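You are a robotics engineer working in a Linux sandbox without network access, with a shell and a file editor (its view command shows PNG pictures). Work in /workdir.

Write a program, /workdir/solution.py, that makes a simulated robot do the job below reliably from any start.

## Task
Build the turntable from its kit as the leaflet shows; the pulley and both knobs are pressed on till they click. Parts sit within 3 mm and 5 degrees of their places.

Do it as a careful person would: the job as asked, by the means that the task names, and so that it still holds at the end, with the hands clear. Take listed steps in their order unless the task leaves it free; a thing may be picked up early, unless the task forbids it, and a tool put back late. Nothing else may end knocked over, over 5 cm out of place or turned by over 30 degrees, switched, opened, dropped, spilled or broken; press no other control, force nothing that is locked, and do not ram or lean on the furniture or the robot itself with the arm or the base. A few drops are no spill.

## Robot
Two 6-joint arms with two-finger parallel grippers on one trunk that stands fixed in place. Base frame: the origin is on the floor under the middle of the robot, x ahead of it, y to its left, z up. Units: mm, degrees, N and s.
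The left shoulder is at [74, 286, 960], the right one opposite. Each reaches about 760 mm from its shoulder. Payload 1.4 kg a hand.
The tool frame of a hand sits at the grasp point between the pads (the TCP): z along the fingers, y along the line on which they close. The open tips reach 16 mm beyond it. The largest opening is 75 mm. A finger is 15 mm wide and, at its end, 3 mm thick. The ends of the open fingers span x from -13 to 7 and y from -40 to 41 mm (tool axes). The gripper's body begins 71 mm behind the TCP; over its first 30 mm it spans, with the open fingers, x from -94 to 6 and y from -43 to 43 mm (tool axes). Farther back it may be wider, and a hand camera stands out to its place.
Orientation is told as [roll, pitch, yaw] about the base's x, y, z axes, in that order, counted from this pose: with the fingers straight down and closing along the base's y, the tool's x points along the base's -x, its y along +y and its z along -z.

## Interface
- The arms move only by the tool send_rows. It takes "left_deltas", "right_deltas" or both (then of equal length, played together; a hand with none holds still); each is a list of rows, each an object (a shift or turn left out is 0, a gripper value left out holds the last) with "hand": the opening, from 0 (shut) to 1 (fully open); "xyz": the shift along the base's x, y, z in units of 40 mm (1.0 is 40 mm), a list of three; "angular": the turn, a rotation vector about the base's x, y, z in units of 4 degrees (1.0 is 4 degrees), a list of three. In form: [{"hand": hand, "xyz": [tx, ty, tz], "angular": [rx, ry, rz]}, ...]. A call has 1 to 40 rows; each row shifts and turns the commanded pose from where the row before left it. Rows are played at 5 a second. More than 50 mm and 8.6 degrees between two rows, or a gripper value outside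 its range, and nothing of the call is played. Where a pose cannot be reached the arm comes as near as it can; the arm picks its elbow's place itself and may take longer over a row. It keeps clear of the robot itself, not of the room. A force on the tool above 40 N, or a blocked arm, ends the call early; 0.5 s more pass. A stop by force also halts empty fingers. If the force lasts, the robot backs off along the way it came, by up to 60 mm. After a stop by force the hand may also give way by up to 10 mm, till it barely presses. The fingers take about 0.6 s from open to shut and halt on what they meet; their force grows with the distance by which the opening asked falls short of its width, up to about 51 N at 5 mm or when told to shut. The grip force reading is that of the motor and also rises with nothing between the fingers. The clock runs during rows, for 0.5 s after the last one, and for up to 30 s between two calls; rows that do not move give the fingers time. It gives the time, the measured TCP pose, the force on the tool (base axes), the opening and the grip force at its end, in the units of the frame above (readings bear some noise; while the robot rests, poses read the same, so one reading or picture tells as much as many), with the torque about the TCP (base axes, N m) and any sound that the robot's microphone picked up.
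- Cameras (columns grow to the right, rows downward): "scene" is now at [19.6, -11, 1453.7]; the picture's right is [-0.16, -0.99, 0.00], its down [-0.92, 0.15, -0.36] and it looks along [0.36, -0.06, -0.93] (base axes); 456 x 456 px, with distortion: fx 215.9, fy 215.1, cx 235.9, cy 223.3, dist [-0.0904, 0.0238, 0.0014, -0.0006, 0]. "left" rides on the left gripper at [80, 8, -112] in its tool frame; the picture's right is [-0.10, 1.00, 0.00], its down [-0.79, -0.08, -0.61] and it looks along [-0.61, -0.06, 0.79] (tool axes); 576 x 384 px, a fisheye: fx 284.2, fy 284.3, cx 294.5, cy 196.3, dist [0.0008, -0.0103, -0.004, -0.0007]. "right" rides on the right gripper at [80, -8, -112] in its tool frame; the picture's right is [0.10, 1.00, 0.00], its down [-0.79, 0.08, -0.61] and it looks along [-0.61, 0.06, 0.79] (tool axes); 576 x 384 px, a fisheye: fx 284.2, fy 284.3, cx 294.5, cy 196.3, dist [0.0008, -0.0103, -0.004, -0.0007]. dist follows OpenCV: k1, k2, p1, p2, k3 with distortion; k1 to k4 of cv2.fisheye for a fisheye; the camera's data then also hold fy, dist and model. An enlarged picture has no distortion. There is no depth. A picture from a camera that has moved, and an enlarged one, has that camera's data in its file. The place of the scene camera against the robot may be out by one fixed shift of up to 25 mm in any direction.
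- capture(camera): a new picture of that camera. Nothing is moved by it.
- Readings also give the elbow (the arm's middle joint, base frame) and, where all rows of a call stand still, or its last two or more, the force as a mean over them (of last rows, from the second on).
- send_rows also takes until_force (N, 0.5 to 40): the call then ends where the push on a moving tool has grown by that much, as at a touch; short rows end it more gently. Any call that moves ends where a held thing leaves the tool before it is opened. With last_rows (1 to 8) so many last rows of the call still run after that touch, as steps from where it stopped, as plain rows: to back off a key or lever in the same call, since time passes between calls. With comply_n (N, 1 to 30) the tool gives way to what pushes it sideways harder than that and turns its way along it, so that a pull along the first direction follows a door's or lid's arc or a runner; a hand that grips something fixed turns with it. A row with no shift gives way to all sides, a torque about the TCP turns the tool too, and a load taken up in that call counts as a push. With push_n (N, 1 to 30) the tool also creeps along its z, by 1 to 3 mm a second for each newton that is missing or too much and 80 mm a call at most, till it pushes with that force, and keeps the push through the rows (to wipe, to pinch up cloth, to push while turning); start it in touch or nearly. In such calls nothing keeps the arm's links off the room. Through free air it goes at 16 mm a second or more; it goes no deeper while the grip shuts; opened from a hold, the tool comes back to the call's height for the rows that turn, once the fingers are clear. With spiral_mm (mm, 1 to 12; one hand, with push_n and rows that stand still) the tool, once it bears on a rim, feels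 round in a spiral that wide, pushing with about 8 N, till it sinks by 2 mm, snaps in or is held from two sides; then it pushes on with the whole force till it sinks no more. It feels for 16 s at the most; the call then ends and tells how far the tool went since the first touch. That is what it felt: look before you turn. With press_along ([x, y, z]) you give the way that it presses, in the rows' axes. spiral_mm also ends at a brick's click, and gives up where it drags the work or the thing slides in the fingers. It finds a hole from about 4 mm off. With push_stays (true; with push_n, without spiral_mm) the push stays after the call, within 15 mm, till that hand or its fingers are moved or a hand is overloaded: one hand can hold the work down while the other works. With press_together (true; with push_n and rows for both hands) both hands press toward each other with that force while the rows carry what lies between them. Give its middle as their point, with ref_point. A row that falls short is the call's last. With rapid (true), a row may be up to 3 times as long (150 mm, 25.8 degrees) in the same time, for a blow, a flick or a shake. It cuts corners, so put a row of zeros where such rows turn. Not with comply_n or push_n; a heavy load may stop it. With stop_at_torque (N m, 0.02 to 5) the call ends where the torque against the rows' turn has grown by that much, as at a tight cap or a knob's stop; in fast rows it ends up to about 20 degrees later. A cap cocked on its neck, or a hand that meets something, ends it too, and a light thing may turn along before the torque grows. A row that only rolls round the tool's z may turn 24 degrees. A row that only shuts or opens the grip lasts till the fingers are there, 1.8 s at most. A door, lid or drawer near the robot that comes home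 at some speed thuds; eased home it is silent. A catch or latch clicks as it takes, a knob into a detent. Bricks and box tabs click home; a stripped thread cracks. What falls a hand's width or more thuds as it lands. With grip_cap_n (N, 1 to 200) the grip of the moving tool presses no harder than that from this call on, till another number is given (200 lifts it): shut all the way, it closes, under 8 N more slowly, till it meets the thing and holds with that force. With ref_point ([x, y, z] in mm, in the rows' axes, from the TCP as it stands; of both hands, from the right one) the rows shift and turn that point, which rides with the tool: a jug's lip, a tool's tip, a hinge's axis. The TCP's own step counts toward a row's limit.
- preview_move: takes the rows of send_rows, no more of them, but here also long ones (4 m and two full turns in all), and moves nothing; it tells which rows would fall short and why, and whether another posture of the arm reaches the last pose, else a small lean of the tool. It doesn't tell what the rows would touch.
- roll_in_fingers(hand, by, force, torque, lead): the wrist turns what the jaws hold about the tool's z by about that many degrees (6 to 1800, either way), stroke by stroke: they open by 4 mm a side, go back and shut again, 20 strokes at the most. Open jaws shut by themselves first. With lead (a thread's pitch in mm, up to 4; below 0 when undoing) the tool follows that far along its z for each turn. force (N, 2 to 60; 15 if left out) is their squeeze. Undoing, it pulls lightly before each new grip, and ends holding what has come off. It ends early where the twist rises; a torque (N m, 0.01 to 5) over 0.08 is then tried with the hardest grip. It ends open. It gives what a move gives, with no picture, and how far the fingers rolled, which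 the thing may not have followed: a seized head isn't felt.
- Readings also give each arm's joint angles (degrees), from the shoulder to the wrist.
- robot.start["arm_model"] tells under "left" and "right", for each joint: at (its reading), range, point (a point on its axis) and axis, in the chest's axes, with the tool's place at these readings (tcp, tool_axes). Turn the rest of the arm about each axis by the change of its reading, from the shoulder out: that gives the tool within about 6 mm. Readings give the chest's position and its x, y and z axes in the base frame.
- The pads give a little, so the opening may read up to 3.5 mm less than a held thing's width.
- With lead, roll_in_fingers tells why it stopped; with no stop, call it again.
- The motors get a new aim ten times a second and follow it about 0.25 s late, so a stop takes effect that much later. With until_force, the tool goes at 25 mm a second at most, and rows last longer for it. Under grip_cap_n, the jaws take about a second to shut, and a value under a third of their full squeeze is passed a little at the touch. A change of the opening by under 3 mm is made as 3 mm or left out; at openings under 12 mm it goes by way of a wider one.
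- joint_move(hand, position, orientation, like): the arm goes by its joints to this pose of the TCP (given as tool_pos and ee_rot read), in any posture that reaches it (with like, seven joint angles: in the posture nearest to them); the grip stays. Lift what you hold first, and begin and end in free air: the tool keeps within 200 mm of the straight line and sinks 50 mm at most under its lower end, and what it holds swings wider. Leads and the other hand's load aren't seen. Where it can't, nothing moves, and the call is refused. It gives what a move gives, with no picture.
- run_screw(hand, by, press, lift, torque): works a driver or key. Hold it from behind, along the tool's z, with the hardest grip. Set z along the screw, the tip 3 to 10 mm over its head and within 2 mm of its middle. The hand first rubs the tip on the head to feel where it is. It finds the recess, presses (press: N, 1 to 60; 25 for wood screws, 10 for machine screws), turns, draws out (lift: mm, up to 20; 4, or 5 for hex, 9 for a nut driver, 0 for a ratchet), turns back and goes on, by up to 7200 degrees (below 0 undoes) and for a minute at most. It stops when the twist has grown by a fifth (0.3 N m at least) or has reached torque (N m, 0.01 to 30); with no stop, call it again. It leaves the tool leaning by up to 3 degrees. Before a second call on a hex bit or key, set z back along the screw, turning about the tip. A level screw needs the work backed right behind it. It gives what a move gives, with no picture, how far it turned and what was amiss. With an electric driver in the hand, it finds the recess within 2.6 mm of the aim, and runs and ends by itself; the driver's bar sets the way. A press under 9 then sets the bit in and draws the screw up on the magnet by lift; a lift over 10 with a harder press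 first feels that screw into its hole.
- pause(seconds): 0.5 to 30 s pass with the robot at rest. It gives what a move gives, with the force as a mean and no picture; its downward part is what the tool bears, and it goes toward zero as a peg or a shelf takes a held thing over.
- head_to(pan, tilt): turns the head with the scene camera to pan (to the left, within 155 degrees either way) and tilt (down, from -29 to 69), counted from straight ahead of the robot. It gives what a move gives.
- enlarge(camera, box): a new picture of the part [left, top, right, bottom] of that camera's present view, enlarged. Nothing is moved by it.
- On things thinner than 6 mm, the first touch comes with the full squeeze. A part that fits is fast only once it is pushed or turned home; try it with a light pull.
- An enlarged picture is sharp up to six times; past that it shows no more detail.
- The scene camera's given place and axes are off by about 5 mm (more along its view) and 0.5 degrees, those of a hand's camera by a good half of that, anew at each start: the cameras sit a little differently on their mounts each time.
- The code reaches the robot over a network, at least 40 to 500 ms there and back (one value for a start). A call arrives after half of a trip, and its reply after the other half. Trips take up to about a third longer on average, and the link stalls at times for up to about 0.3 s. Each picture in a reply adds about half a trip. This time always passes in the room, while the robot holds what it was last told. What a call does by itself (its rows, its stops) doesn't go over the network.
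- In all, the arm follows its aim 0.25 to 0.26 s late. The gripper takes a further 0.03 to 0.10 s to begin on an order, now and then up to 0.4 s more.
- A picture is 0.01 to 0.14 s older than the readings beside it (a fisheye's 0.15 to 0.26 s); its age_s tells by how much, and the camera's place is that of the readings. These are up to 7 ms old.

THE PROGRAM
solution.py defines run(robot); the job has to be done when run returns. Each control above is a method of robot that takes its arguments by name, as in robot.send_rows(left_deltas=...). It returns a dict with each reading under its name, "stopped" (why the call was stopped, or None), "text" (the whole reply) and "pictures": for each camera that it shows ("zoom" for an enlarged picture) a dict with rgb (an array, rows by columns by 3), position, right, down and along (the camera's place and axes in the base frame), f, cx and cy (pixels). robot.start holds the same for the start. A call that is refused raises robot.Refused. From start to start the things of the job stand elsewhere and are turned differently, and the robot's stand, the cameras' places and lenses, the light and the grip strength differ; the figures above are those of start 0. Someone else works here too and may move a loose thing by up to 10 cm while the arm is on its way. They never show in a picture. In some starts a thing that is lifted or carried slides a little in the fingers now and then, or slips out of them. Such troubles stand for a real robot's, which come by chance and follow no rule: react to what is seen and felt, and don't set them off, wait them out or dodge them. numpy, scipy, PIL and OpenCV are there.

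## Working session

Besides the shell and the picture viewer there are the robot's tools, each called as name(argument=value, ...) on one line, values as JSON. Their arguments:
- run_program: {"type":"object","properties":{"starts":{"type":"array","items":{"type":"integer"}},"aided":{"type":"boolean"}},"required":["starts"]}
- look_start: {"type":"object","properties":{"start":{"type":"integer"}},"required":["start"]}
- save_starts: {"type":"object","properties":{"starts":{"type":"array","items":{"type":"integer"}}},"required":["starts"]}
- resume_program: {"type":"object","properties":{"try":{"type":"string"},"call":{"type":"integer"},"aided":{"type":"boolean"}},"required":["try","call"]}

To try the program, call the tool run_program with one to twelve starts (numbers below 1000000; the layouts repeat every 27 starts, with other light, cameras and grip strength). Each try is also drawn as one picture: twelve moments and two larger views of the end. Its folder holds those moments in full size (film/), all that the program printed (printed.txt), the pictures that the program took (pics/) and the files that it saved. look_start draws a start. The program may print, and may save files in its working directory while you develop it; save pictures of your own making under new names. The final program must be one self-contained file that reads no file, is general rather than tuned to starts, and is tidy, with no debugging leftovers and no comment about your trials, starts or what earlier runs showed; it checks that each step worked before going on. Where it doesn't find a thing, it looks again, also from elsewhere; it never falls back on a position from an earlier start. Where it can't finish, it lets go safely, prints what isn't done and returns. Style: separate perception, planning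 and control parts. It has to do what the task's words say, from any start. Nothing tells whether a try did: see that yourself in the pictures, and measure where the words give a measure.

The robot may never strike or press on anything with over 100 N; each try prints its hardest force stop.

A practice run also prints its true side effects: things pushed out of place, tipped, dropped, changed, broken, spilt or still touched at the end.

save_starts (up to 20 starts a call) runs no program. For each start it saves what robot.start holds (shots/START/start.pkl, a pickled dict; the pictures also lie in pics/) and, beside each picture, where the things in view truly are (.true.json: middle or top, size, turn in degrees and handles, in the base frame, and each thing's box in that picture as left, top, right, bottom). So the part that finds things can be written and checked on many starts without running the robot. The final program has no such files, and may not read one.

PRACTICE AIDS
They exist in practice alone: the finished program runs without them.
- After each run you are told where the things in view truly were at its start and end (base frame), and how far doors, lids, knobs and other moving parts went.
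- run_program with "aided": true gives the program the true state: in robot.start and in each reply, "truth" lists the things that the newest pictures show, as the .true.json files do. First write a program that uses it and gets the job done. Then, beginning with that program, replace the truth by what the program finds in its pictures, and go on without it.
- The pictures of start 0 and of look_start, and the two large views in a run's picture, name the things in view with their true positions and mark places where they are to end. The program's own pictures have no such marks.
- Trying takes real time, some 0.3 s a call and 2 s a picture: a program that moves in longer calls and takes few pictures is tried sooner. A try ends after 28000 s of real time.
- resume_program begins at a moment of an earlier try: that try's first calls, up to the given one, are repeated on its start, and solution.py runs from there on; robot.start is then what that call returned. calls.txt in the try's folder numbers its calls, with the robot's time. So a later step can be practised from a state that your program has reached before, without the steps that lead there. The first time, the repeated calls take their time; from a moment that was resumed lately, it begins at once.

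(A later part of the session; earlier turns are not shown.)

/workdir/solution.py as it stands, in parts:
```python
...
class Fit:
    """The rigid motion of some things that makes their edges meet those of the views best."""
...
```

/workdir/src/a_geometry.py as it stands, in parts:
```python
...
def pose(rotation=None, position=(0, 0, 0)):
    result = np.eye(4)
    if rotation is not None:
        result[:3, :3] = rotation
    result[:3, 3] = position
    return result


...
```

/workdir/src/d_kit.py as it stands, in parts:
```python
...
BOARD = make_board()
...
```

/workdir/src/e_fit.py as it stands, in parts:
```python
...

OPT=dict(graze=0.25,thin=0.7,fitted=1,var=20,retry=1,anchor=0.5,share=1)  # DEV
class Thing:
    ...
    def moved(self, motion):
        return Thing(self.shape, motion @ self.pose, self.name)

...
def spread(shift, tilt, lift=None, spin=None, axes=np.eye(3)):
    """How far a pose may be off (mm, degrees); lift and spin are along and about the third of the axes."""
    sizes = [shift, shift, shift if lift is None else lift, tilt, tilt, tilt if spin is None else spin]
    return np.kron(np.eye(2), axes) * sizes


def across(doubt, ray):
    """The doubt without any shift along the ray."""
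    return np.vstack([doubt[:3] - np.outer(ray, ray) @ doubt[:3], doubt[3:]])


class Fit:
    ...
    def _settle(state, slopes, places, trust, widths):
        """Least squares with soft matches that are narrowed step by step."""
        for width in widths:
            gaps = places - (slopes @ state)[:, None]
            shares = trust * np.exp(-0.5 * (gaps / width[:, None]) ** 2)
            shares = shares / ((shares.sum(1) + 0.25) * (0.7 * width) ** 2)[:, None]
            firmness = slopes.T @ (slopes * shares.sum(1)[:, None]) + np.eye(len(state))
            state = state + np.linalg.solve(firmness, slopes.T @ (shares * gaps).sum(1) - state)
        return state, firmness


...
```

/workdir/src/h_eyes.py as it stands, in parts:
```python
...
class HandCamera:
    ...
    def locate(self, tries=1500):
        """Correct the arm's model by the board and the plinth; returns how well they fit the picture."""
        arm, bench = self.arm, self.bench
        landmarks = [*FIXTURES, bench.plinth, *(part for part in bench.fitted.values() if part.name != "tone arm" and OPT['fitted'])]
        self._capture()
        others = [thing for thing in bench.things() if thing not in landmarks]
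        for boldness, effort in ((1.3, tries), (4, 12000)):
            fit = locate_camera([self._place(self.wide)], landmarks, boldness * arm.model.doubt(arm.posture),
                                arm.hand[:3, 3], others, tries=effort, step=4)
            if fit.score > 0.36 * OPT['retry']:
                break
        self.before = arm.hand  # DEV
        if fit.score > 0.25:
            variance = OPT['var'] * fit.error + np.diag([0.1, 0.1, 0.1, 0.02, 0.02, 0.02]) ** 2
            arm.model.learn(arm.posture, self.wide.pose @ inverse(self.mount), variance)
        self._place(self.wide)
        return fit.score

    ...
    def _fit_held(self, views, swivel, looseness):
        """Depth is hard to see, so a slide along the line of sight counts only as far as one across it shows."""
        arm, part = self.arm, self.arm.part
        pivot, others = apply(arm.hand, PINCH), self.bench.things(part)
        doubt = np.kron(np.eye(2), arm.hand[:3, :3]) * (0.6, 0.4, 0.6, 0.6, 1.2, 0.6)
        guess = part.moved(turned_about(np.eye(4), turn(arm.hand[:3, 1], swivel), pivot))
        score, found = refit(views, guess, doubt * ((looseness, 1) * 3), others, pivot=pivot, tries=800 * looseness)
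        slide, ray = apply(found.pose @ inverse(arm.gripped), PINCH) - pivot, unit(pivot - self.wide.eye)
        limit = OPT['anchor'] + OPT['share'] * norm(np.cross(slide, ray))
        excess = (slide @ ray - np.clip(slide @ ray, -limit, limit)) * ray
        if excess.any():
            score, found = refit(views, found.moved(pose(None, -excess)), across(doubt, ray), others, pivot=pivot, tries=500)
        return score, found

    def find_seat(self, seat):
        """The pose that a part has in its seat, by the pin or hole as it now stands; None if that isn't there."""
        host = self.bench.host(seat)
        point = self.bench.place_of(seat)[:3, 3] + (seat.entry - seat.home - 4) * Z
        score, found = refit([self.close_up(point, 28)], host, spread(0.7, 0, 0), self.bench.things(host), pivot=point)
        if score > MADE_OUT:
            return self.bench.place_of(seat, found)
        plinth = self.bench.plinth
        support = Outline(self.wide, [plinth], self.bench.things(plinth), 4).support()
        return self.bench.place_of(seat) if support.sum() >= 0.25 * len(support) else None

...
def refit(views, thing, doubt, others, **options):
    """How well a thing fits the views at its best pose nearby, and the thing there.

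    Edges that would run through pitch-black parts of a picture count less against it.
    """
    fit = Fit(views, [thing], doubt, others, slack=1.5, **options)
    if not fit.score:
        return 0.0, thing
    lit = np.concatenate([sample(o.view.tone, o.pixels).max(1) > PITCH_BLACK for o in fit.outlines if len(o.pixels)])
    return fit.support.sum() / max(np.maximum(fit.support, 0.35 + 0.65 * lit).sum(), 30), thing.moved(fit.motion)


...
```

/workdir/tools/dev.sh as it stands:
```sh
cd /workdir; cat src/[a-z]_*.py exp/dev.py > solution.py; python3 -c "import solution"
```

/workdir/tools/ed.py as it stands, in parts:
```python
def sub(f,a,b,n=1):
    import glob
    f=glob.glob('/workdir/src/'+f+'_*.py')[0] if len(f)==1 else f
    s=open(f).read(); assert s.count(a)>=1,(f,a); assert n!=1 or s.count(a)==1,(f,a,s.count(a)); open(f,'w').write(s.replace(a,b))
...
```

```bash
cd /workdir && cat src/k_hand.py src/l_job.py src/z_run.py
```

```text
# ============================================================================
# Control: what a hand can do
# ============================================================================

OFF_AXIS = 4.0      # a part that is seen this far off the axis of its seat isn't on it


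class Hand:
    """An arm with its camera."""

    PARKED = np.array([55.0, 5, 96, 79, 0, 55])

    def __init__(self, robot, side, bench):
        self.robot, self.bench, self.arm = robot, bench, Arm(robot, side)
        self.camera = HandCamera(robot, self.arm, bench)
        self.model = self.arm.model
        self.outward = np.sign(ARM_ROOTS[side][1])
        self.calibrated = False
        self.taken_from = None

    def travel(self, goal, gap=None):
        arm = self.arm
        load = apply(arm.held, arm.part.shape.hull) if arm.part else np.zeros((0, 3))
        width = min(arm.gap, gap or FULL_GAP)
        arm.follow(plan_path(self.model, arm.hand, goal, width, load, self.bench.obstacles(arm.part)), gap)
        if norm((arm.hand - goal)[:3, 3]) > 15:
            raise Setback(f"the {arm.side} hand didn't get where it was to go")

    def park(self):
        """Take the arm aside, out of the scene camera's view and the other arm's way."""
        goal = self.model.hand_at(self.PARKED * (self.outward, 1, 1, 1, 1, self.outward))
        if norm((self.arm.hand - goal)[:3, 3]) < 20:
            return
        if self.bench.trunk:
            self.travel(goal)
        else:
            self.arm.follow(swing(self.model, self.arm.hand, goal))

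    def withdraw(self):
        """Get the hand clear of whatever it is at."""
        arm = self.arm
        if not arm.part and arm.gap < 10:
            arm.let_go(arm.gap + 14)
        bottom = arm.part.bottom if arm.part else arm.hand[2, 3] - 17
        if bottom < ABOVE_PARTS:
            arm.rise_to(arm.hand[2, 3] + min(ABOVE_PARTS - bottom, 55))

    def calibrate(self):
        """Learn the camera's and the arm's errors from high over the board."""
        for bearing in (-20, 0, -35):
            self.model.forget()
            scores = []
            for doubt, lean, roll, reach in ((4, 14, 0, 430), (1, 22, 50, 440), (0, 18, -50, 400)):
                heading = turn(Z, self.outward * (bearing + roll / 4))
                rotation = heading @ turn(Y, -lean) @ turn(Z, -self.outward * roll) @ FINGERS_DOWN
                self.travel(pose(rotation, (*(self.model.root + reach * heading[:, 0])[:2], 170)), FULL_GAP)
                if doubt:
                    self.camera.calibrate(doubt)
                scores.append(self.camera.locate(12000))
            self.calibrated = min(scores) > 0.33
            if self.calibrated:
                return
        raise Setback(f"the {self.arm.side} camera can't make out the board")

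    def approach(self, part, leg):
        """Go over a part and look at it closely; returns whether it is there."""
        goal = part.pose @ leg.grip
        self.travel(raised(self.model, goal, max(35, part.top + 30 - goal[2, 3])), self._opening(part, leg))
        self.camera.locate()
        return self.camera.inspect(part)

    def pick(self, part, leg):
        arm = self.arm
        self.travel(shifted(part.pose @ leg.grip, HOVER * Z), self._opening(part, leg))
        for step in range(6):
            self.camera.locate()
            if not self.camera.track(part):
                raise Setback(f"the {part.name} is no longer where it was")
            if step == 5 or norm((part.pose @ leg.grip - arm.hand)[:3, 3]) < 1.1 + 0.15 * step:
                break
            arm.go(part.pose @ leg.grip, 6)
        arm.grip(part, leg.grip, leg.width)
        self.taken_from = part.pose
        arm.go(shifted(arm.hand, LIFT * Z), 8)
        self._check_load()

    def carry(self, where):
        self.travel(where @ inverse(self.arm.held))
        self._look_at_load()

    def set_down(self, where):
        """Lower the held part onto the board and let go of it; returns whether it is then seen there."""
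        arm, part = self.arm, self.arm.part
        arm.go(shifted(where, 3 * Z) @ inverse(arm.held), 5)
        self._look_at_load()
        for excess in (1.5, 3.5):
            if self._lower(where, where[2, 3] - excess) < where[2, 3] + 0.8:
                break
        self.release(part)
        self.camera.locate()
        part.seen_from = self.camera.wide.eye
        return self.camera.inspect(part)

    def release(self, part):
        arm = self.arm
        arm.ease_off()
        arm.let_go(opening_for(arm.hand, arm.width, self.bench.obstacles(part), 16))
        arm.rise_to(part.top + 26)

    def insert(self, seat, where):
        """Try to bring the held part into its seat, turned as given; where that fails, it is lifted off again."""
        arm, part = self.arm, self.arm.part
        self.robot.clicked = False
        home = self.camera.find_seat(seat)
        if home is None:
            raise Setback("the plinth is no longer where it was")
        home = home @ inverse(self.bench.place_of(seat)) @ where
        self._line_up(shifted(home, (seat.entry - seat.home + 2.5) * Z))
        if self._engage(seat, home) and self._slide_home(seat, home):
            return True
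        arm.ease_off()
        arm.go(shifted(arm.hand, (seat.entry + 8 - part.pose[2, 3]) * Z), 5, touching=True)
        return False

    def check_fit(self, part, where):
        """Whether a part that was let go sits as given; None if that can't be told."""
        scores = []
        for _ in range(2):
            part.pose = where
            self.camera.locate()
            score, found = self.camera.measure_fitted(part)
            if score > 0.5:
                part.pose, miss = found.pose, (found.pose - where)[:3, 3]
                return max(norm(miss[:2]), miss[2]) < 2.8 and angle_of(part.pose @ inverse(where)) < 4.5
            scores.append(score)
            self.arm.rise_to(self.arm.hand[2, 3] + 35)
        return None if max(scores) > 0.25 else False

    def _opening(self, part, leg):
        return opening_for(part.pose @ leg.grip, leg.width, self.bench.obstacles(part), 28)

    def _look_at_load(self):
        self.camera.locate()
        return self.camera.measure_held()

    def _check_load(self):
        if not (self._look_at_load() or self._look_at_load()):
            raise Setback(f"the {self.arm.part.name} can't be made out in the fingers")

    def _line_up(self, where):
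        arm, part = self.arm, self.arm.part
        for step in range(4):
            arm.go(where @ inverse(arm.held), 5)
            self._check_load()
            if norm(self._miss(where)) < 0.8 + 0.2 * step and angle_of(part.pose @ inverse(where)) < 1:
                return

    def _miss(self, where):
        return (self.arm.part.pose - where)[:3, 3] * (1, 1, 0)

    def _lower(self, where, height, stir=0.0, look=True):
        """Aim the held part at a pose, but with its foot at the height; returns the height that it gets to."""
        arm = self.arm
        arm.go(shifted(where, (height - where[2, 3]) * Z) @ inverse(arm.held), 3, stir, touching=True)
        if look:
            self._look_at_load()
        return arm.part.pose[2, 3]

    def _engage(self, seat, home):
        """Get the part onto its pin or into its hole. Where it meets the rim, it is slid along that."""
        arm, offset = self.arm, np.zeros(3)
        host_is_firm = seat.host != "tone arm"
        for stir in (0, 0, 0, 1.5, 2, 2.5) if host_is_firm else (0, 0):
            held, aim = arm.held, min(arm.part.pose[2, 3], seat.entry) - 5.5
            height = self._lower(shifted(home, offset), aim, stir)
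            if height < seat.entry - (4 if height < aim + 3.2 else 6):
                return norm(self._miss(home)) < OFF_AXIS
            if norm(self._miss(home)) > 6 or norm((arm.held - held)[:3, 3]) > 2:
                break
            offset -= host_is_firm * self._miss(home)
        return False

    def _slide_home(self, seat, home):
        """Lower the part till it stops, and press it on from there; returns whether it is home."""
        arm, part = self.arm, self.arm.part
        shy = shifted(home, 2 * unit((home - self.bench.fitted[seat.passes].pose)[:3, 3] * (1, 1, 0))) if seat.passes else home
        heights = np.linspace(part.pose[2, 3], seat.home - 4.5, int((part.pose[2, 3] - seat.home) / 9) + 3)
        for aim in heights[1:]:
            if self._lower(shy, aim, look=False) > aim + 4 or self.robot.clicked:
                break
        for force in (4, 8, 12, 15, None):
            self._look_at_load()
            rest = part.pose[2, 3] - seat.home
            if self.robot.clicked or norm(self._miss(home)) > 1.5 * OFF_AXIS or angle_of(part.pose @ inverse(home)) > 4.5:
                break
            if rest < (5 if seat.clicks else 0.8 + 0.09 * (force or 20)):
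                return not seat.clicks or self._click(home)
            if force:
                self._press(shifted(shy, max(rest - 5, 0) * Z), force, 1.5)
        return self.robot.clicked

    def _press(self, where, force, stir=0.0):
        self.arm.go(self.model.pushing(where @ inverse(self.arm.held), where[:3, 3], force), 5, stir, touching=True)

    def _click(self, home):
        """Press harder and harder till the part clicks."""
        for force in range(6, 40, 4):
            if self.robot.clicked or self.arm.stopped or self.arm.force[2] > 34:
                break
            self._press(home, force)
        return self.robot.clicked


# ============================================================================
# The job
# ============================================================================

class Builder:
    """Builds the turntable step by step, as the leaflet shows."""

    TRIES = 14          # for each part, counting stops on the way
    SEARCH_RADIUS = 85

    def __init__(self, robot):
        self.robot, self.bench = Link(robot), Bench()
        self.scene = SceneCamera(self.robot, self.bench)
        self.hands = {side: Hand(self.robot, side, self.bench) for side in ARM_ROOTS}
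        self.router = None
        self.failed = []        # the legs that didn't work for the part in hand

    def build(self):
        """Fit the parts in their order, as far as that works, and get the hands clear."""
        for seat in BUILD_ORDER:
            if not self.fit(seat):
                break
            print(f"{seat.label}: fitted")
        for _ in range(3):
            try:
                self.clear_hands()
                break
            except Setback as setback:
                print(setback)
        left = [seat.label for seat in BUILD_ORDER if seat.label not in self.bench.fitted]
        print("Not done: " + ", ".join(left) if left else "The turntable is built.")

    def fit(self, seat):
        in_doubt, spots = False, self.spots()
        self.bench.refuted, self.failed = [], []
        for _ in range(self.TRIES):
            try:
                if in_doubt or not self.loose(seat):
                    self.take_stock()
                    in_doubt = False
                if not (self.loose(seat) or self.search(seat, spots)):
                    print(f"{seat.label}: can't be found")
                    break
                if self.deliver(seat, *self.take(seat)):
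                    return True
            except Setback as setback:
                print(f"{seat.label}: {setback}")
                in_doubt = True
        return False

    def loose(self, seat):
        return [part for part in self.bench.loose if part.name == seat.kind]

    def use(self, side):
        """That hand, with the other one out of its way."""
        for other in set(self.hands) - {side}:
            self.hands[other].park()
        return self.hands[side]

    def clear_hands(self):
        """Put down what is held, and take both arms aside."""
        for side, hand in self.hands.items():
            if self.bench.trunk:
                hand.withdraw()
            if hand.arm.part:
                where = self.router.next_place(side, hand.arm.held, hand.arm.width, to_seat=False)[0]
                where = hand.taken_from if where is None else where
                hand.carry(shifted(where, HOVER * Z))
                hand.set_down(where)
            hand.park()

    def take_stock(self):
        """Look over the whole table; the first time, also tie the arms to what is seen."""
        self.clear_hands()
        if not any(self.scene.survey(pan) for pan in (0, 12, -12)):
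            raise Setback("the plinth can't be found")
        if not self.bench.trunk:
            self.bench.trunk = Thing(TRUNK, self.scene.base @ pose(None, self.robot.start["chest position"]), "trunk")
            for hand in self.hands.values():
                hand.model.base = self.scene.base
        for side, hand in self.hands.items():
            if not hand.calibrated:
                self.use(side).calibrate()
                self.bench.trunk.pose[:2, 3] += (hand.model.root - apply(self.bench.trunk.pose, ARM_ROOTS[side]))[:2] / 2

    def spots(self):
        """Places to look at: twice over the table, the second time with an open mind."""
        for _ in range(2):
            yield from spots_to_search(self.bench, self.scene.eye, self.SEARCH_RADIUS)
            self.bench.refuted = []

    def search(self, seat, spots):
        """Look at one spot after the other with the hands' cameras; returns whether a part for the seat turned up."""
        for spot in chain([part.middle * (1, 1, 0) for part in self.bench.lost if part.name == seat.kind], spots):
            ways = {side: lookout(hand.model, hand.camera.mount, spot, self.bench.obstacles())
                    for side, hand in self.hands.items()}
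            side = min(ways, key=lambda name: ways[name][0])
            if np.isfinite(ways[side][0]):
                hand = self.use(side)
                hand.travel(ways[side][1])
                hand.camera.locate(4000)
                hand.camera.search(spot, self.SEARCH_RADIUS)
            if self.loose(seat):
                return True
        return False

    def take(self, seat):
        """Pick up the part that is easiest to bring to the seat; returns the hand that holds it, and its leg."""
        models = {side: hand.model for side, hand in self.hands.items()}
        routers = {part: Router(seat.kind, self.bench.place_of(seat), seat.entry - seat.home + HOVER, models,
                                self.bench.obstacles(part), self.failed) for part in self.loose(seat)}

        def plan(choices, inertia):
            hands = {side: each.arm.hand for side, each in self.hands.items()}
            ways = [(choice, routers[choice].first_leg(choice, hands, inertia)) for choice in choices]
            choice, way = min(ways, key=lambda entry: entry[1].cost)
            if np.isinf(way.cost):
                self.bench.refute(choice)
                raise Setback(f"the {choice.name} can't be gripped where it seems to be")
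            choice.pose = way.part
            return choice, way

        part, leg = plan(routers, 0.6)
        self.router = routers[part]
        for inertia in (1.5, 5, 15):
            hand = self.use(leg.side)
            if not hand.approach(part, leg):
                self.bench.refute(part)
                raise Setback(f"the {part.name} isn't where it was seen")
            leg = plan([part], inertia)[1]
            if hand.arm.side == leg.side and angle_of(leg.part @ leg.grip @ inverse(hand.arm.hand)) < 25:
                break
        hand = self.use(leg.side)
        try:
            hand.pick(part, leg)
        except Setback:
            self.failed.append(leg)
            raise
        return hand, leg

    def deliver(self, seat, hand, leg):
        """Take the held part to its seat or to a stop on the way; returns whether it is fitted."""
        arm, part = hand.arm, hand.arm.part
        for _ in range(6):
            held = arm.held
            where, at_seat = self.router.next_place(arm.side, held, arm.width)
            where = hand.taken_from if where is None else where
            hand.carry(shifted(where, (HOVER + at_seat * (seat.entry - seat.home)) * Z))
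            if norm((arm.held - held)[:3, 3]) > 2 or angle_of(arm.held @ inverse(held)) > 3:
                continue
            if not at_seat:
                if not hand.set_down(where):
                    raise Setback(f"the {part.name} isn't where it was set down")
                return False
            try:
                if hand.insert(seat, where):
                    return self.accept(seat, hand, part, where)
            except Slip as slip:
                print(f"{seat.label}: {slip}")
                return self.accept(seat, hand, part, where)
        self.failed.append(leg)
        raise Setback(f"the {seat.label} doesn't go home")

    def accept(self, seat, hand, part, where):
        """Let go of a part at its seat and look at it; returns whether it is fitted."""
        brought_home = hand.arm.part is part
        hand.release(part)
        sits = hand.check_fit(part, where)
        if not (self.robot.clicked if seat.clicks else brought_home if sits is None else sits):
            print(f"{seat.label}: doesn't sit right")
            return False
        part.pose = where
        self.bench.loose.remove(part)
        self.bench.fitted[seat.label] = part
        return True


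def run(robot):
    Builder(robot).build()
```

```bash
cd /workdir && cat tools/rep.sh tools/ed.py && cat tools/replay.py && cat exp/dev.py
```

```text
export OMP_NUM_THREADS=1; cd /workdir
python3 tools/replay.py "$1" 014_start7 014_start13 > /tmp/r1 2>&1 & python3 tools/replay.py "$1" 013_start12 014_start2 014_start10 > /tmp/r2 2>&1; wait; cat /tmp/r1 /tmp/r2 | tail -12
def sub(f,a,b,n=1):
    import glob
    f=glob.glob('/workdir/src/'+f+'_*.py')[0] if len(f)==1 else f
    s=open(f).read(); assert s.count(a)>=1,(f,a); assert n!=1 or s.count(a)==1,(f,a,s.count(a)); open(f,'w').write(s.replace(a,b))
def cut(f,a,b,new):
    import glob
    f=glob.glob('/workdir/src/'+f+'_*.py')[0] if len(f)==1 else f
    s=open(f).read(); i=s.index(a); j=s.index(b,i) if b else len(s); open(f,'w').write(s[:i]+new+s[j:])
"""replay.py 'python overrides' runs... : re-runs locate/find_seat/measure_held on logged pictures"""
import sys; sys.path.insert(0,'/workdir/tools')
import lib
from lib import *
exec(sys.argv[1],lib.__dict__)
from lib import *
class Rob: pass
def replay(d):
    r=Run(d); rob=Rob(); rob.start=r.log[0][2]; arms={s:Arm(rob,s) for s in ARM_ROOTS}; b=Bench(); cams={}; at=0; seen=set(); I=[]; M=[]; home=None; seat=None; fails=0; newgrip=False
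    for f in r.fits:
        c=f['views'][-1][0][0]; w=f['what']
        if w not in('locate','measure_held','find_seat') or (w,c) in seen: continue
        seen.add((w,c))
        for name,k,rep in r.log[at+1:c+1]:
            for s,a in arms.items():
                if s+'_deltas' in k:
                    F=a.force; a._note(rep); a.model.travel(sum(40*norm(x['xyz'])+12*norm(x['angular']) for x in k[s+'_deltas']),norm(a.force-F))
                    if k[s+'_deltas'][0].get('hand')==0: newgrip=True
        at=max(at,c); a=arms[f['side']]; a.part=None
        if f['side'] not in cams:
            cam=cams[f['side']]=HandCamera.__new__(HandCamera); cam.arm=a; cam.bench=b; a.model.base=f['hand']@inverse(a.hand)
        cam=cams[f['side']]; cam.mount=f['mount']; T=r.things(f['things']); O=r.things(f['others'])
        load=lambda *x: cam._place(loadview(r.pic[c]))
        if w=='locate':
            A=T+O; b.plinth=[t for t in A if t.name=='plinth'][0]; b.leaflet=[t for t in A if t.name=='leaflet'][0]; b.loose=[t for t in A if t.name in SHAPES]; b.fitted={}
            for s in BUILD_ORDER:
                m=[t for t in b.loose if t.name==s.kind and abs(t.pose[2,3]-s.home)<1e-6 and norm((t.pose-b.place_of(s))[:2,3])<3]
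                if not m: break
                b.fitted[s.label]=m[0]; b.loose.remove(m[0])
            if s is not seat: home=None
            seat=s; cam._capture=lambda: setattr(cam,'wide',load()); h=a.hand; sc=cam.locate(f['k']['tries'])
            fails+=sc<0.3
            if f['k']['tries']<10000: I.append((*((a.hand-h)[:3,3]@(h@cam.mount)[:3,:3]),sc,angle_between(h[:3,2],-Z),f['n']))
        elif w=='find_seat':
            cam.close_up=load; home=cam.find_seat(seat)
        else:
            p=min([t for t in b.loose if t.name==T[0].name],key=lambda t:norm(t.middle-T[0].middle))
            if newgrip: a.held=a.gripped=inverse(f['hand'])@T[0].pose; newgrip=False; home=None
            a.part=p; p.pose=a.hand@a.held; cam.close_up=load; fails+=100*(not cam.measure_held())
            if home is not None and p.pose[2,3]<seat.entry-4 and 'insert' in f['stack']:
                v=unit((p.pose[:3,3]-cam.wide.eye)*(1,1,0)); Rv=np.array([v,np.cross(Z,v)])
                M.append((*Rv@(p.pose-home)[:3,3],*Rv@(p.pose-b.place_of(seat))[:3,3],angle_between(a.hand[:3,2],-Z),f['n'],BUILD_ORDER.index(seat))); home=None
    return np.array(I),np.array(M),fails
rms=lambda a:np.sqrt((a**2).mean(0))
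for d in sys.argv[2:]:
    t=time.time(); I,M,fails=replay(d); L=I[:,4]>38
    print(d,'innov %.2f %.2f'%(norm(rms(I[~L,:3])),norm(rms(I[L,:3]))),'score %.2f min %.2f fails %d'%(I[:,3].mean(),I[:,3].min(),fails),'miss',rms(M[:,:2]),'nominal',rms(M[:,2:4]),'worst',' '.join('%s@%d:%.1f'%(BUILD_ORDER[int(m[6])].label[:6],m[4],m[0]) for m in M[np.argsort(-np.abs(M[:,0]))[:3]]),'%.0fs'%(time.time()-t),flush=True)
    pickle.dump((I,M),open('/tmp/rep_%s.pkl'%d,'wb'))


# ---- development wrapper ----
import pickle, time, traceback, sys
np.set_printoptions(precision=1, suppress=True, linewidth=200)
class Log:
    def __init__(self, robot):
        self.r=robot; self.start=robot.start; self.Refused=robot.Refused; self.log=[('start',{},self.strip(robot.start))]; self.last=robot.start
    def strip(self, r):
        r=dict(r); r['pictures']={c:{k:v for k,v in p.items() if k!='rgb'} for c,p in r.get('pictures',{}).items()}; return r
    def __getattr__(self, n):
        def f(**k):
            r=getattr(self.r,n)(**k); self.log.append((n,k,self.strip(r)))
            for c,p in r.get('pictures',{}).items(): p['id']=(len(self.log)-1,c)
            if 'left_tool_pos' in r: self.last=r
            extra={a:b for a,b in r.items() if a not in self.start and 'mean' not in a and 'allow a turn' not in a and a not in('truth','stops so far') and 'stopped in' not in a}
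            if r['stopped'] or 'heard' in r or (extra and n=='send_rows'): say('!!',(r['stopped'] or '')[:75],*extra.values())
            return r
        return f
LOG=None; FITS=[]; STACK=[]; MARK=[0]
def say(*a): print('%4d %4.0f'%(len(LOG.log)-1,LOG.last['clock']),*a,flush=True)
def wrap_method(cls,name,after=None):
    inner=getattr(cls,name)
    def f(self,*a,**k):
        STACK.append(name); n=len(FITS); t=time.process_time()
        try: r=inner(self,*a,**k)
        finally: STACK.pop()
        if after: after(self,r,FITS[n:],time.process_time()-t,*a)
        return r
    setattr(cls,name,f)
_vi=View.__init__
def _view(self,p): _vi(self,p); self.id=p.get('id')
View.__init__=_view
_fi=Fit.__init__
def _fit(self,views,things,doubt,others=(),pivot=None,**k):
    _fi(self,views,things,doubt,others,pivot,**k)
    if 'survey' not in STACK and 'search' not in STACK and 'mistaken' not in STACK and CAM:
        c=CAM[0]
        FITS.append(dict(n=len(FITS),what=STACK[-1] if STACK else '',stack=list(STACK),views=[(v.id,v.pose) for v in views],things=[(t.name,t.pose) for t in things],others=[(t.name,t.pose) for t in others],doubt=doubt,pivot=pivot,k=k,motion=self.motion,score=self.score,count=self.count,error=self.error,gap=c.arm.gap,mount=c.mount,side=c.arm.side,hand=c.arm.hand))
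Fit.__init__=_fit
CAM=[]
wrap_method(HandCamera,'_place',lambda s,*a: CAM.__setitem__(slice(None),[s]))
def sc(F): return '#%d '%F[0]['n']+','.join('%.2f'%f['score'] for f in F)+'/%d'%F[-1]['count'] if F else ''
def tl(p): return '%s t%.1f'%(p[:3,3],angle_between(p[:3,2],Z))
def hd(h): return '%s ax%s'%(h[:3,3],np.degrees([np.arctan2(h[0,2],-h[2,2]),np.arcsin(h[1,2])]))
wrap_method(SceneCamera,'survey',lambda s,r,F,t,*a: say('survey',r,'%.0fs'%t,tl(s.bench.plinth.pose),'%.1f'%yaw_of(s.bench.plinth.pose),'; '.join('%s %s t%.0f %.2f'%(p.name,p.middle.round().astype(int),angle_between(p.pose[:3,2],Z),getattr(p,'merit',0)) for p in s.bench.loose),'MISSING',s.bench.missing()) if r else say('survey failed'))
wrap_method(HandCamera,'calibrate',lambda s,r,F,t,*a: say('  mount',sc(F),s.mount[:3,3]))
wrap_method(HandCamera,'locate',lambda s,r,F,t,*a: say('    loc',sc(F),s.arm.hand[:3,3],'d',(s.arm.hand-s.before)[:3,3],'%.1f'%angle_of(s.arm.hand@inverse(s.before)),'F',s.arm.force,'gap',s.arm.gap))
wrap_method(HandCamera,'inspect',lambda s,r,F,t,p,*a: say('  inspect',r,sc(F),p.name,tl(p.pose)))
wrap_method(HandCamera,'track',lambda s,r,F,t,p,*a: say('    track',r,sc(F),tl(p.pose),'free',tl(F[0]['motion']@F[0]['things'][0][1])))
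wrap_method(HandCamera,'measure_held',lambda s,r,F,t,*a: say('    held',sc(F),hd(s.arm.held),'at',tl(s.arm.part.pose)))
wrap_method(HandCamera,'find_seat',lambda s,r,F,t,seat: r is not None and say('  seat',sc(F),r[:3,3],(r-s.bench.place_of(seat))[:2,3]))
wrap_method(HandCamera,'measure_fitted')
wrap_method(Router,'first_leg',lambda s,r,F,t,w,*a: say('  leg',s.kind,r.side,hd(inverse(r.grip)),'lean %.0f'%angle_between((r.part@r.grip)[:3,2],-Z),'cost %.1f'%r.cost,'b',s.breadth,'%.1fs'%t))
wrap_method(Router,'next_place',lambda s,r,F,t,side,held,*a: say('  next',r[0] is not None and tl(r[0])+' lean %.0f'%angle_between((r[0]@inverse(held))[:3,2],-Z),r[1],'%.1fs'%t))
wrap_method(Hand,'travel',lambda s,r,F,t,*a: plan_path.lack>1 and say('  travel LACK %.1f'%plan_path.lack))
wrap_method(Hand,'_line_up',lambda s,r,F,t,w: say('  lined',(s.arm.part.pose-w)[:3,3],np.degrees(turn_vector((s.arm.part.pose@inverse(w))[:3,:3])),len([f for f in F if f['what']=='locate'])))
wrap_method(Hand,'_lower',lambda s,r,F,t,w,h,*a: say('  lower to %.1f at'%(h-w[2,3]),(s.arm.part.pose-w)[:3,3],np.degrees(turn_vector((s.arm.part.pose@inverse(w))[:3,:3])),'F',s.arm.force,'CLICK' if s.robot.clicked else ''))
wrap_method(Hand,'_press',lambda s,r,F,t,w,f,*a: say('  press',f,'F',s.arm.force,'over',(s.arm.read-s.arm.aim)[:3,3],'at',(s.arm.part.pose-w)[:3,3],'CLICK' if s.robot.clicked else ''))
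wrap_method(Hand,'check_fit',lambda s,r,F,t,p,w: say('  check',p.name,r,sc([f for f in F if f['what']!='locate']),(p.pose-w)[:3,3],'%.1f'%angle_of(p.pose@inverse(w))))
wrap_method(HandCamera,'search',lambda s,r,F,t,spot,*a: say('  SEARCH',spot,'%.0fs'%t,'; '.join('%s %s t%.0f %.2f'%(p.name,p.middle.round().astype(int),angle_between(p.pose[:3,2],Z),p.merit) for p in s.bench.loose if norm(p.seen_from-s.wide.eye)<1),'MISSING',s.bench.missing()))
_mi=mistaken
def mistaken(v,p,o):
    STACK.append('mistaken'); r=_mi(v,p,o); STACK.pop(); S=mistaken.scores
    if S: say('  kinds','MISTAKEN' if r else '',p.name,'%.2f'%S[p.name],'%s %.2f'%max([i for i in S.items() if i[0]!=p.name],key=lambda i:i[1]))
    return r
wrap_method(Hand,'insert',lambda s,r,F,t,seat,w: r or say('  RETRY',seat.label))
wrap_method(Arm,'grip',lambda s,r,F,t,*a: say('  grip',s.gap,LOG.last[s.side+'_gripper_force'],hd(s.held)))
for _n in ('pick','set_down','approach'): wrap_method(Hand,_n)
_se=Setback.__init__
def _setback(s,*a): Exception.__init__(s,*a); say('SETBACK',*a)
Setback.__init__=_setback
_run=run
def run(robot):
    global LOG
    LOG=Log(robot); t=time.process_time()
    try: _run(LOG)
    except Exception: traceback.print_exc(file=sys.stdout)
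    finally:
        pickle.dump((LOG.log,FITS),open('log.pkl','wb'))
        say('cpu %.0f'%(time.process_time()-t)); print(' '*3000)
```

```bash
cd /workdir && cat src/j_control.py src/f_arm.py
```

```text
# ============================================================================
# Control: the link to the robot, and one arm
# ============================================================================

ROW_SHIFT, ROW_TURN = 40.0, 4.0
STILL = {"xyz": [0.0] * 3, "angular": [0.0] * 3}


class Setback(Exception):
    """A step didn't work out; it may be tried again after a new look."""


class Slip(Setback):
    """The held part has left the fingers."""


class Link:
    """The robot's controls. It listens for clicks, and makes a setback of a refusal."""

    def __init__(self, robot):
        self.robot, self.start, self.clicked = robot, robot.start, False

    def __getattr__(self, control):
        def call(**arguments):
            try:
                reply = getattr(self.robot, control)(**arguments)
            except self.robot.Refused as refusal:
                raise Setback(f"{control} was refused: {refusal}") from None
            self.clicked |= any(sound in str(reply.get("heard")) for sound in ("snap", "click"))
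            return reply
        return call


class Arm:
    """Moves one hand to poses in the world, and keeps track of what it holds."""

    def __init__(self, robot, side):
        self.robot, self.side = robot, side
        self.model = ArmModel(np.add(robot.start["chest position"], ARM_ROOTS[side]))
        self.part = self.width = None
        self.held = self.gripped = None     # the part's pose in the hand: now, and when it was gripped
        self._note(robot.start)
        self.aim = self.read        # the reading at which the arm would come to rest in free air

    @property
    def posture(self):
        return self.model.kinematics.posture(self.read)

    @property
    def hand(self):
        return self.model.hand_at(self.posture)

    def follow(self, path, gap=None, touching=False):
        """Go through hand poses; the fingers narrow before that, or widen after it."""
        rows, last = [], self.aim
        for aim in self.model.kinematics.tool(self.model.posture_for(np.array(path))[0]):
            shift, spin = (aim - last)[:3, 3], np.degrees(turn_vector(aim[:3, :3] @ last[:3, :3].T))
            count = int(max(norm(shift) / 48, norm(spin) / 8.4)) + 1
            rows += [{"xyz": (shift / ROW_SHIFT / count).tolist(), "angular": (spin / ROW_TURN / count).tolist()}] * count
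            last = aim
        if gap is not None and abs(gap - self.gap) > 3:
            rows.insert(0 if gap < self.gap else len(rows), {**STILL, "hand": float(gap / FULL_GAP)})
        if self._play(rows + [STILL]) and not touching:
            self.aim = between(self.aim, self.read, 0.4 if norm((self.aim - self.read)[:3, 3]) < 8 else 0.9)

    def go(self, goal, pace=30.0, stir=0.0, **options):
        """Go straight to a pose, and there once round a level circle with the radius of the stir."""
        start = self.model.hand_at(self.model.kinematics.posture(self.aim))
        circle = [shifted(goal, stir * turn(Z, angle)[:, 0]) for angle in range(0, 361, 45) if stir]
        self.follow(straight(start, goal, pace)[:-1] + circle + [goal], **options)

    def rise_to(self, height):
        """Go straight up at first, and then as the arm's reach allows."""
        start = self.hand
        clear = shifted(start, 20 * Z)
        if self.model.posture_for(clear)[1] <= 0:
            clear = raised(self.model, start, 20)
        top = raised(self.model, clear, max(height - clear[2, 3], 5))
        self.follow(straight(start, clear, 10) + straight(clear, top, 20))

    def ease_off(self):
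        self.go(self.hand, 6, touching=True)

    def grip(self, part, grip, width):
        self._play([{**STILL, "hand": 0.0}, STILL, STILL])
        if not width - 4.5 < self.gap < width + 2.5:
            self.let_go(max(self.gap, width) + LEAST_OPENING)
            raise Setback(f"the fingers didn't close on the {part.name}")
        held = inverse(self.hand) @ part.pose
        self.held = self.gripped = shifted(held, -apply(held @ grip, PINCH)[1] * Y)
        self.part, self.width = part, width

    def let_go(self, gap):
        self.part = None
        self._play([{**STILL, "hand": float(min(gap / FULL_GAP, 1))}, STILL, STILL])

    def _play(self, rows):
        """Send rows and keep track of the aim; returns whether all of them were played."""
        for first in range(0, len(rows), 40):
            some, force = rows[first:first + 40], self.force
            reply = self.robot.send_rows(**{f"{self.side}_deltas": some})
            self._note(reply)
            short = re.search(r"out of reach.*?row (\d+)", reply["text"])
            for row in some[:int(short[1])] if short else some:
                motion = np.concatenate([ROW_SHIFT * np.array(row["xyz"]), ROW_TURN * np.array(row["angular"])])
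                self.aim = twist(motion, self.aim[:3, 3]) @ self.aim
            self.model.travel(sum(40 * norm(row["xyz"]) + 12 * norm(row["angular"]) for row in some), norm(self.force - force))
            if self.stopped:
                self._note({**self.robot.pause(seconds=1), "stopped": self.stopped})
                self.aim = self.read
            if self.part and self.gap < 2.5:
                name, self.part = self.part.name, None
                raise Slip(f"the {name} slipped out of the fingers")
            if self.stopped or short:
                return False
        return True

    def _note(self, reply):
        turned = Rotation.from_euler("xyz", reply[f"{self.side}_ee_rot"], degrees=True).as_matrix()
        self.read = pose(turned @ FINGERS_DOWN, reply[f"{self.side}_tool_pos"])
        self.gap = float(reply[f"{self.side}_finger_gap"])
        self.force = np.array(reply[f"{self.side}_wrist_force"], float)
        self.stopped = reply.get("stopped")
        if self.part:
            self.part.pose = self.hand @ self.held


# ============================================================================
# The robot's build. A posture is six angles (degrees): the arm's bearing,
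# shoulder, elbow, wrist pitch, wrist swing and roll.
# ============================================================================

SHOULDER_OFFSET, UPPER_ARM, FOREARM, WRIST_LINK = 20.0, 264.0, 252.2, 74.0
STRAIGHT_ELBOW = 13.8
WRIST_TO_TCP = np.array([44.0, 0.0, 166.4])
JOINT_LIMITS = np.array([[-140, 140], [-60, 110], [STRAIGHT_ELBOW, 160], [-88, 88], [-88, 88], [-118, 118]], float)
JOINT_STIFFNESS = np.array([400.0, 400, 400, 20, 20, 20])      # N m for each radian
ARM_ROOTS = {"left": (60, 300, 0), "right": (60, -300, 0)}      # from the chest
TRUNK = Shape([block((316, 830), -300, -75, "black"),
               *[rod(90, -80, 50, "black", at=root[:2]) for root in ARM_ROOTS.values()]])


class Kinematics:
    """Postures and tool poses of an arm whose first axis stands upright through the root."""

    def __init__(self, root):
        self.root = np.array(root, float)

    def chain(self, posture):
        """A point on each joint's axis, these axes, and the tool's pose."""
        a, s, e, p, w, r = np.moveaxis(np.radians(posture), -1, 0)[..., None]
        out, side = np.cos(a) * X + np.sin(a) * Y, np.cos(a) * Y - np.sin(a) * X

        def leaning(angle):
            return np.sin(angle) * out + np.cos(angle) * Z

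        shoulder = self.root + SHOULDER_OFFSET * out
        elbow = shoulder + UPPER_ARM * leaning(s)
        knuckle = elbow + FOREARM * leaning(s + e - np.radians(STRAIGHT_ELBOW))
        link, inward = leaning(s + e + p), leaning(s + e + p + np.pi / 2)
        wrist = knuckle + WRIST_LINK * link
        z = np.cos(w) * link + np.sin(w) * side
        x = np.cos(r) * inward + np.sin(r) * np.cross(z, inward)
        tool = np.zeros(z.shape[:-1] + (4, 4))
        tool[..., :3, :] = np.stack([x, np.cross(z, x), z, wrist + WRIST_TO_TCP[0] * x + WRIST_TO_TCP[2] * z], -1)
        tool[..., 3, 3] = 1
        points = np.stack([self.root + 0 * z, shoulder, elbow, knuckle, wrist, wrist], -2)
        return points, np.stack([Z + 0 * z, side, side, side, -inward, z], -2), tool

    def tool(self, posture):
        return self.chain(posture)[2]

    def posture(self, tool):
        """The postures for tool poses; the elbow is straight where they are too far off."""
        x, z = tool[..., :3, 0], tool[..., :3, 2]
        wrist = tool[..., :3, 3] - WRIST_TO_TCP[0] * x - WRIST_TO_TCP[2] * z - self.root
        out = unit(wrist * (1, 1, 0))
        side = np.cross(Z, out)
        swing = (z * side).sum(-1)
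        link = unit(z - swing[..., None] * side)
        inward = np.cross(side, link)
        knuckle = wrist - WRIST_LINK * link
        ahead, up = (knuckle * out).sum(-1) - SHOULDER_OFFSET, knuckle[..., 2]
        cosine = (ahead ** 2 + up ** 2 - UPPER_ARM ** 2 - FOREARM ** 2) / (2 * UPPER_ARM * FOREARM)
        bend = np.arccos(np.clip(cosine, -1, 1))
        shoulder = np.arctan2(ahead, up) - np.arctan2(FOREARM * np.sin(bend), UPPER_ARM + FOREARM * np.cos(bend))
        elbow = bend + np.radians(STRAIGHT_ELBOW)
        pitch = np.arctan2((link * out).sum(-1), link[..., 2]) - shoulder - elbow
        roll = np.arctan2((x * np.cross(z, inward)).sum(-1), (x * inward).sum(-1))
        angles = [np.arctan2(out[..., 1], out[..., 0]), shoulder, elbow, pitch, np.arcsin(np.clip(swing, -1, 1)), roll]
        return wrap(np.degrees(np.stack(angles, -1)))


class ArmModel:
    """Where a hand truly is in the world for a given reading; a Kalman filter learns it from the hand's pictures.

    The state holds four twists or postures: the errors of the root, of the joints and of the tool, and the
    joints' play, which is forgotten as the arm moves on.
    """

    PLAY = np.array([1.1, 1.1, 1.1, 0.3, 0.3, 0.3])
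    PRIOR = np.concatenate([[12, 12, 12, 0.7, 0.7, 0.5], [1, 1, 1, 2, 2, 2], [3, 3, 3, 0.4, 0.4, 0.4], PLAY])

    def __init__(self, root):
        self.kinematics = Kinematics(root)
        self.base = np.eye(4)
        self.forget()

    def forget(self):
        self.state, self.variance = np.zeros(24), np.diag(self.PRIOR ** 2)

    def _errors(self):
        root, joints, tool, play = self.state.reshape(4, 6)
        return self.base @ twist(root, self.kinematics.root), joints, twist(tool + play, np.zeros(3))

    @property
    def root(self):
        return apply(self._errors()[0], self.kinematics.root)

    def hand_at(self, posture):
        root, joints, tool = self._errors()
        return root @ self.kinematics.tool(posture + joints) @ tool

    def posture_for(self, hands):
        """The postures to command for hand poses, and the angle that each has to spare (0 or less: out of reach)."""
        root, joints, tool = self._errors()
        true = self.kinematics.posture(inverse(root) @ hands @ inverse(tool))
        posture = true - joints
        spare = np.minimum(posture - JOINT_LIMITS[:, 0], JOINT_LIMITS[:, 1] - posture).min(-1)
        bend = np.minimum(true[..., 2], posture[..., 2]) - STRAIGHT_ELBOW
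        within = np.clip(posture, JOINT_LIMITS[:, 0] + (1, 1, -10, 1, 1, 1), JOINT_LIMITS[:, 1] - 1)
        return within, np.minimum(spare, 0.4 * bend)

    def pushing(self, hand, point, force):
        """The pose to aim at so that a hand that is held at its pose pushes straight down on a point."""
        posture = self.posture_for(hand)[0]
        shifts, axes = np.split(self._slopes(posture)[:, 6:12].T, 2, 1)
        levers = (np.degrees(shifts) + np.cross(axes, point - hand[:3, 3]))[:, 2] / 1000
        return self.hand_at(posture - np.degrees(force * levers / JOINT_STIFFNESS))

    def travel(self, distance, strain):
        """Take in that the hand has moved that far, and that the force on it has changed by that much."""
        kept = np.concatenate([np.ones(18), np.full(6, np.exp(-distance / 80))])
        share = max(1 - kept[-1] ** 2, 0.3) + (strain / 8) ** 2
        fresh = np.concatenate([np.zeros(18), share * self.PLAY ** 2])
        self.state, self.variance = self.state * kept, self.variance * np.outer(kept, kept) + np.diag(fresh)

    def _slopes(self, posture):
        """How the hand shifts and turns with each entry of the state."""
        root, joints, _ = self._errors()
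        hand = self.hand_at(posture)
        points, axes, _ = self.kinematics.chain(posture + joints)
        points, axes = apply(root, np.vstack([points[[0, 0, 0]], points])), np.vstack([np.eye(3), axes]) @ root[:3, :3].T
        turns = np.hstack([np.radians(np.cross(axes, hand[:3, 3] - points)), axes]).T
        own = np.kron(np.eye(2), hand[:3, :3])
        return np.hstack([np.vstack([root[:3, :3], np.zeros((3, 3))]), turns, own, own])

    def doubt(self, posture):
        slopes = self._slopes(posture)
        return np.linalg.cholesky(slopes @ self.variance @ slopes.T)

    def learn(self, posture, seen, variance):
        """Take in that the hand was seen at a pose, with that variance."""
        before = self.state
        for _ in range(3):
            slopes, hand = self._slopes(posture), self.hand_at(posture)
            miss = np.concatenate([(seen - hand)[:3, 3], np.degrees(turn_vector(seen[:3, :3] @ hand[:3, :3].T))])
            gain = self.variance @ slopes.T @ np.linalg.inv(slopes @ self.variance @ slopes.T + variance)
            self.state = before + gain @ (miss + slopes @ (self.state - before))
        self.variance = self.variance - gain @ slopes @ self.variance
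        self.variance = (self.variance + self.variance.T) / 2


FULL_GAP = 75.0
FINGER_FRONT = 6.5
# Sections through a finger: z, the x of its back, and how far its inner and outer faces lie from the pad.
FINGER = np.array([[16.5, -6.5, 0, 3.2], [-11, -34, 1.9, 7.6], [-36, -60, 3.6, 18.3], [-51, -94, 4.6, 25],
                   [-71, -94, 5, 26]])
# Balls round the gripper's body, its motor and its camera: x, y, z, radius.
GRIPPER_BALLS = np.array([*[(x, y, -76, 18) for x in (-10, -44, -78) for y in (-26, 0, 26)],
                          (-44, 0, -110, 30), (-44, 0, -140, 30), (-44, 0, -170, 38),
                          *[(x, 0, -128, 10) for x in (0, 20, 40, 60)], (90, -9, -125, 17), (90, 9, -125, 17)], float)


def make_hand_balls():
    """Balls round the shut hand, and the side to which each moves as it opens."""
    balls = [(*ball, 0) for ball in GRIPPER_BALLS]
    for z in (14.9, 10, 3, -4, -11, -21, -33, -46, -60):
        back, inner, outer = (np.interp(-z, -FINGER[:, 0], FINGER[:, k]) for k in (1, 2, 3))
        radius = (outer - inner) / 2
        balls += [(x, side * (inner + radius), z, radius, side) for side in (-1, 1)
                  for x in np.linspace(FINGER_FRONT - 0.6 * radius, back + 1.4 * radius, 3)]
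    balls = np.array(balls)
    return balls[:, :3], balls[:, 3], balls[:, 4]


HAND_BALLS, HAND_RADII, HAND_SIDES = make_hand_balls()


def finger_edges(gap):
    """The edges of the fingers that their hand's camera sees well."""
    runs = [((5.7, 3.3, 13.5), (5.7, 7.6, -11)), ((5.7, 8.3, -13), (5.7, 19.5, -40)),
            ((5.7, 1.5, 16.3), (5.7, 2.3, 16.3)), ((5.7, -0.1, 14.5), (-6.7, -0.1, 14.5)),
            ((-6.7, -0.1, 14.5), (-44.3, 2.4, -22))]
    borders = [(np.array(run) + Y * gap / 2) * (1, side, 1) for run in runs for side in (-1, 1)]
    return Shape([rod(0.01, 0, 0.01, "black", rims=NEITHER)], borders)


@cache
def finger_faces(gap):
    """The planes that bound the convex pieces of both fingers, and their rail."""
    pieces = [[(x, side * (gap / 2 + y), z) for z, back, inner, outer in FINGER[k:k + 2]
               for x in (FINGER_FRONT, back) for y in (inner, outer + 0.5)] for k in range(3) for side in (-1, 1)]
    pieces.append([(x, y, z) for x in (-94, 6) for y in (-60, 60) for z in (-53, -92)])
    return [ConvexHull(corners).equations for corners in pieces]


def fingers_hide(gap, eye, points):
    """Which points, given in the hand's frame, the fingers hide from the eye."""
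    hidden = np.zeros(len(points), bool)
    for faces in finger_faces(round(gap)):
        rates = (points - eye) @ faces[:, :3].T
        shares = (0.6 - faces[:, :3] @ eye - faces[:, 3]) / np.where(rates == 0, 1e-9, rates)
        hidden |= np.where(rates < 0, shares, 0).max(1) < np.where(rates >= 0, shares, 1).min(1)
    return hidden
```

```bash
cd /workdir && cat > /tmp/e.py <<'EOF'
exec(open('tools/ed.py').read())
sub('e',"share=1)  # DEV","share=1.6,W=1,lift=0.0,free=0.15)  # DEV")
sub('e',"shares = shares / ((shares.sum(1) + 0.25) * (0.7 * width) ** 2)[:, None]","shares = shares / (OPT['W'] * (shares.sum(1) + 0.25) * (0.7 * width) ** 2)[:, None]")
sub('h',"variance = OPT['var'] * fit.error","variance = OPT['var'] / OPT['W'] * fit.error")
sub('h',"""            score, found = refit(views, found.moved(pose(None, -excess)), across(doubt, ray), others, pivot=pivot, tries=500)
""","""            fit = refit(views, found.moved(pose(None, -excess)), across(doubt, ray), others, pivot=pivot, tries=500)
            if fit[0] > score - OPT['free']:
                return fit
""")
sub('h',"host, spread(0.7, 0, 0), self","host, spread(0.7, 0, OPT['lift']), self")
sub('h',"""    fit = Fit(views, [thing], doubt, others, slack=1.5, **options)
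""","""    others = [other for other in others if other.shape is not BOARD or thing.bottom < -4]
    fit = Fit(views, [thing], doubt, others, slack=1.5, **options)
""")
EOF
python3 /tmp/e.py && sh tools/dev.sh && sh tools/rep.sh "OPT.update()" && sh tools/rep.sh "OPT.update(W=10,lift=0.4)"
```

```text
014_start7 innov 1.89 2.24 score 0.54 min 0.38 fails 500 miss [1.26 0.44] nominal [1.02 0.52] worst volume@41:4.0 tone a@20:1.5 rest@9:1.5 84s
014_start13 innov 1.59 2.87 score 0.58 min 0.45 fails 0 miss [0.92 0.45] nominal [1.03 0.58] worst spindl@71:2.9 rest@0:1.1 mat@29:1.0 37s
013_start12 innov 1.46 1.92 score 0.58 min 0.42 fails 0 miss [1.06 0.55] nominal [0.99 0.57] worst idler@46:-2.3 tone k@46:1.7 tone k@45:-1.3 43s
014_start2 innov 1.24 1.51 score 0.59 min 0.47 fails 0 miss [1.92 0.57] nominal [1.06 0.55] worst volume@60:6.7 tone a@24:-1.4 pillar@45:1.3 44s
014_start10 innov 1.15 1.31 score 0.63 min 0.47 fails 0 miss [0.86 0.45] nominal [1.05 0.55] worst pulley@49:-2.0 spindl@25:1.6 volume@35:1.4 41s
014_start7 innov 1.85 2.18 score 0.53 min 0.32 fails 500 miss [1.17 0.42] nominal [1.13 0.61] worst tone k@38:2.9 volume@41:2.3 rest@9:1.5 93s
014_start13 innov 1.56 2.80 score 0.58 min 0.45 fails 0 miss [0.73 0.4 ] nominal [0.76 0.57] worst spindl@71:1.6 motor@48:1.3 rest@0:1.2 38s
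013_start12 innov 1.43 1.85 score 0.58 min 0.41 fails 0 miss [0.99 0.61] nominal [1.15 0.56] worst tone k@43:2.1 tone k@45:1.7 idler@46:-1.5 46s
014_start2 innov 1.22 1.48 score 0.59 min 0.47 fails 0 miss [0.87 0.58] nominal [1.08 0.55] worst volume@60:2.4 tone a@24:-1.3 idler@45:0.8 49s
014_start10 innov 1.13 1.28 score 0.63 min 0.47 fails 0 miss [0.92 0.48] nominal [1.   0.54] worst pulley@49:-1.9 spindl@25:1.7 pulley@49:-1.3 42s
```

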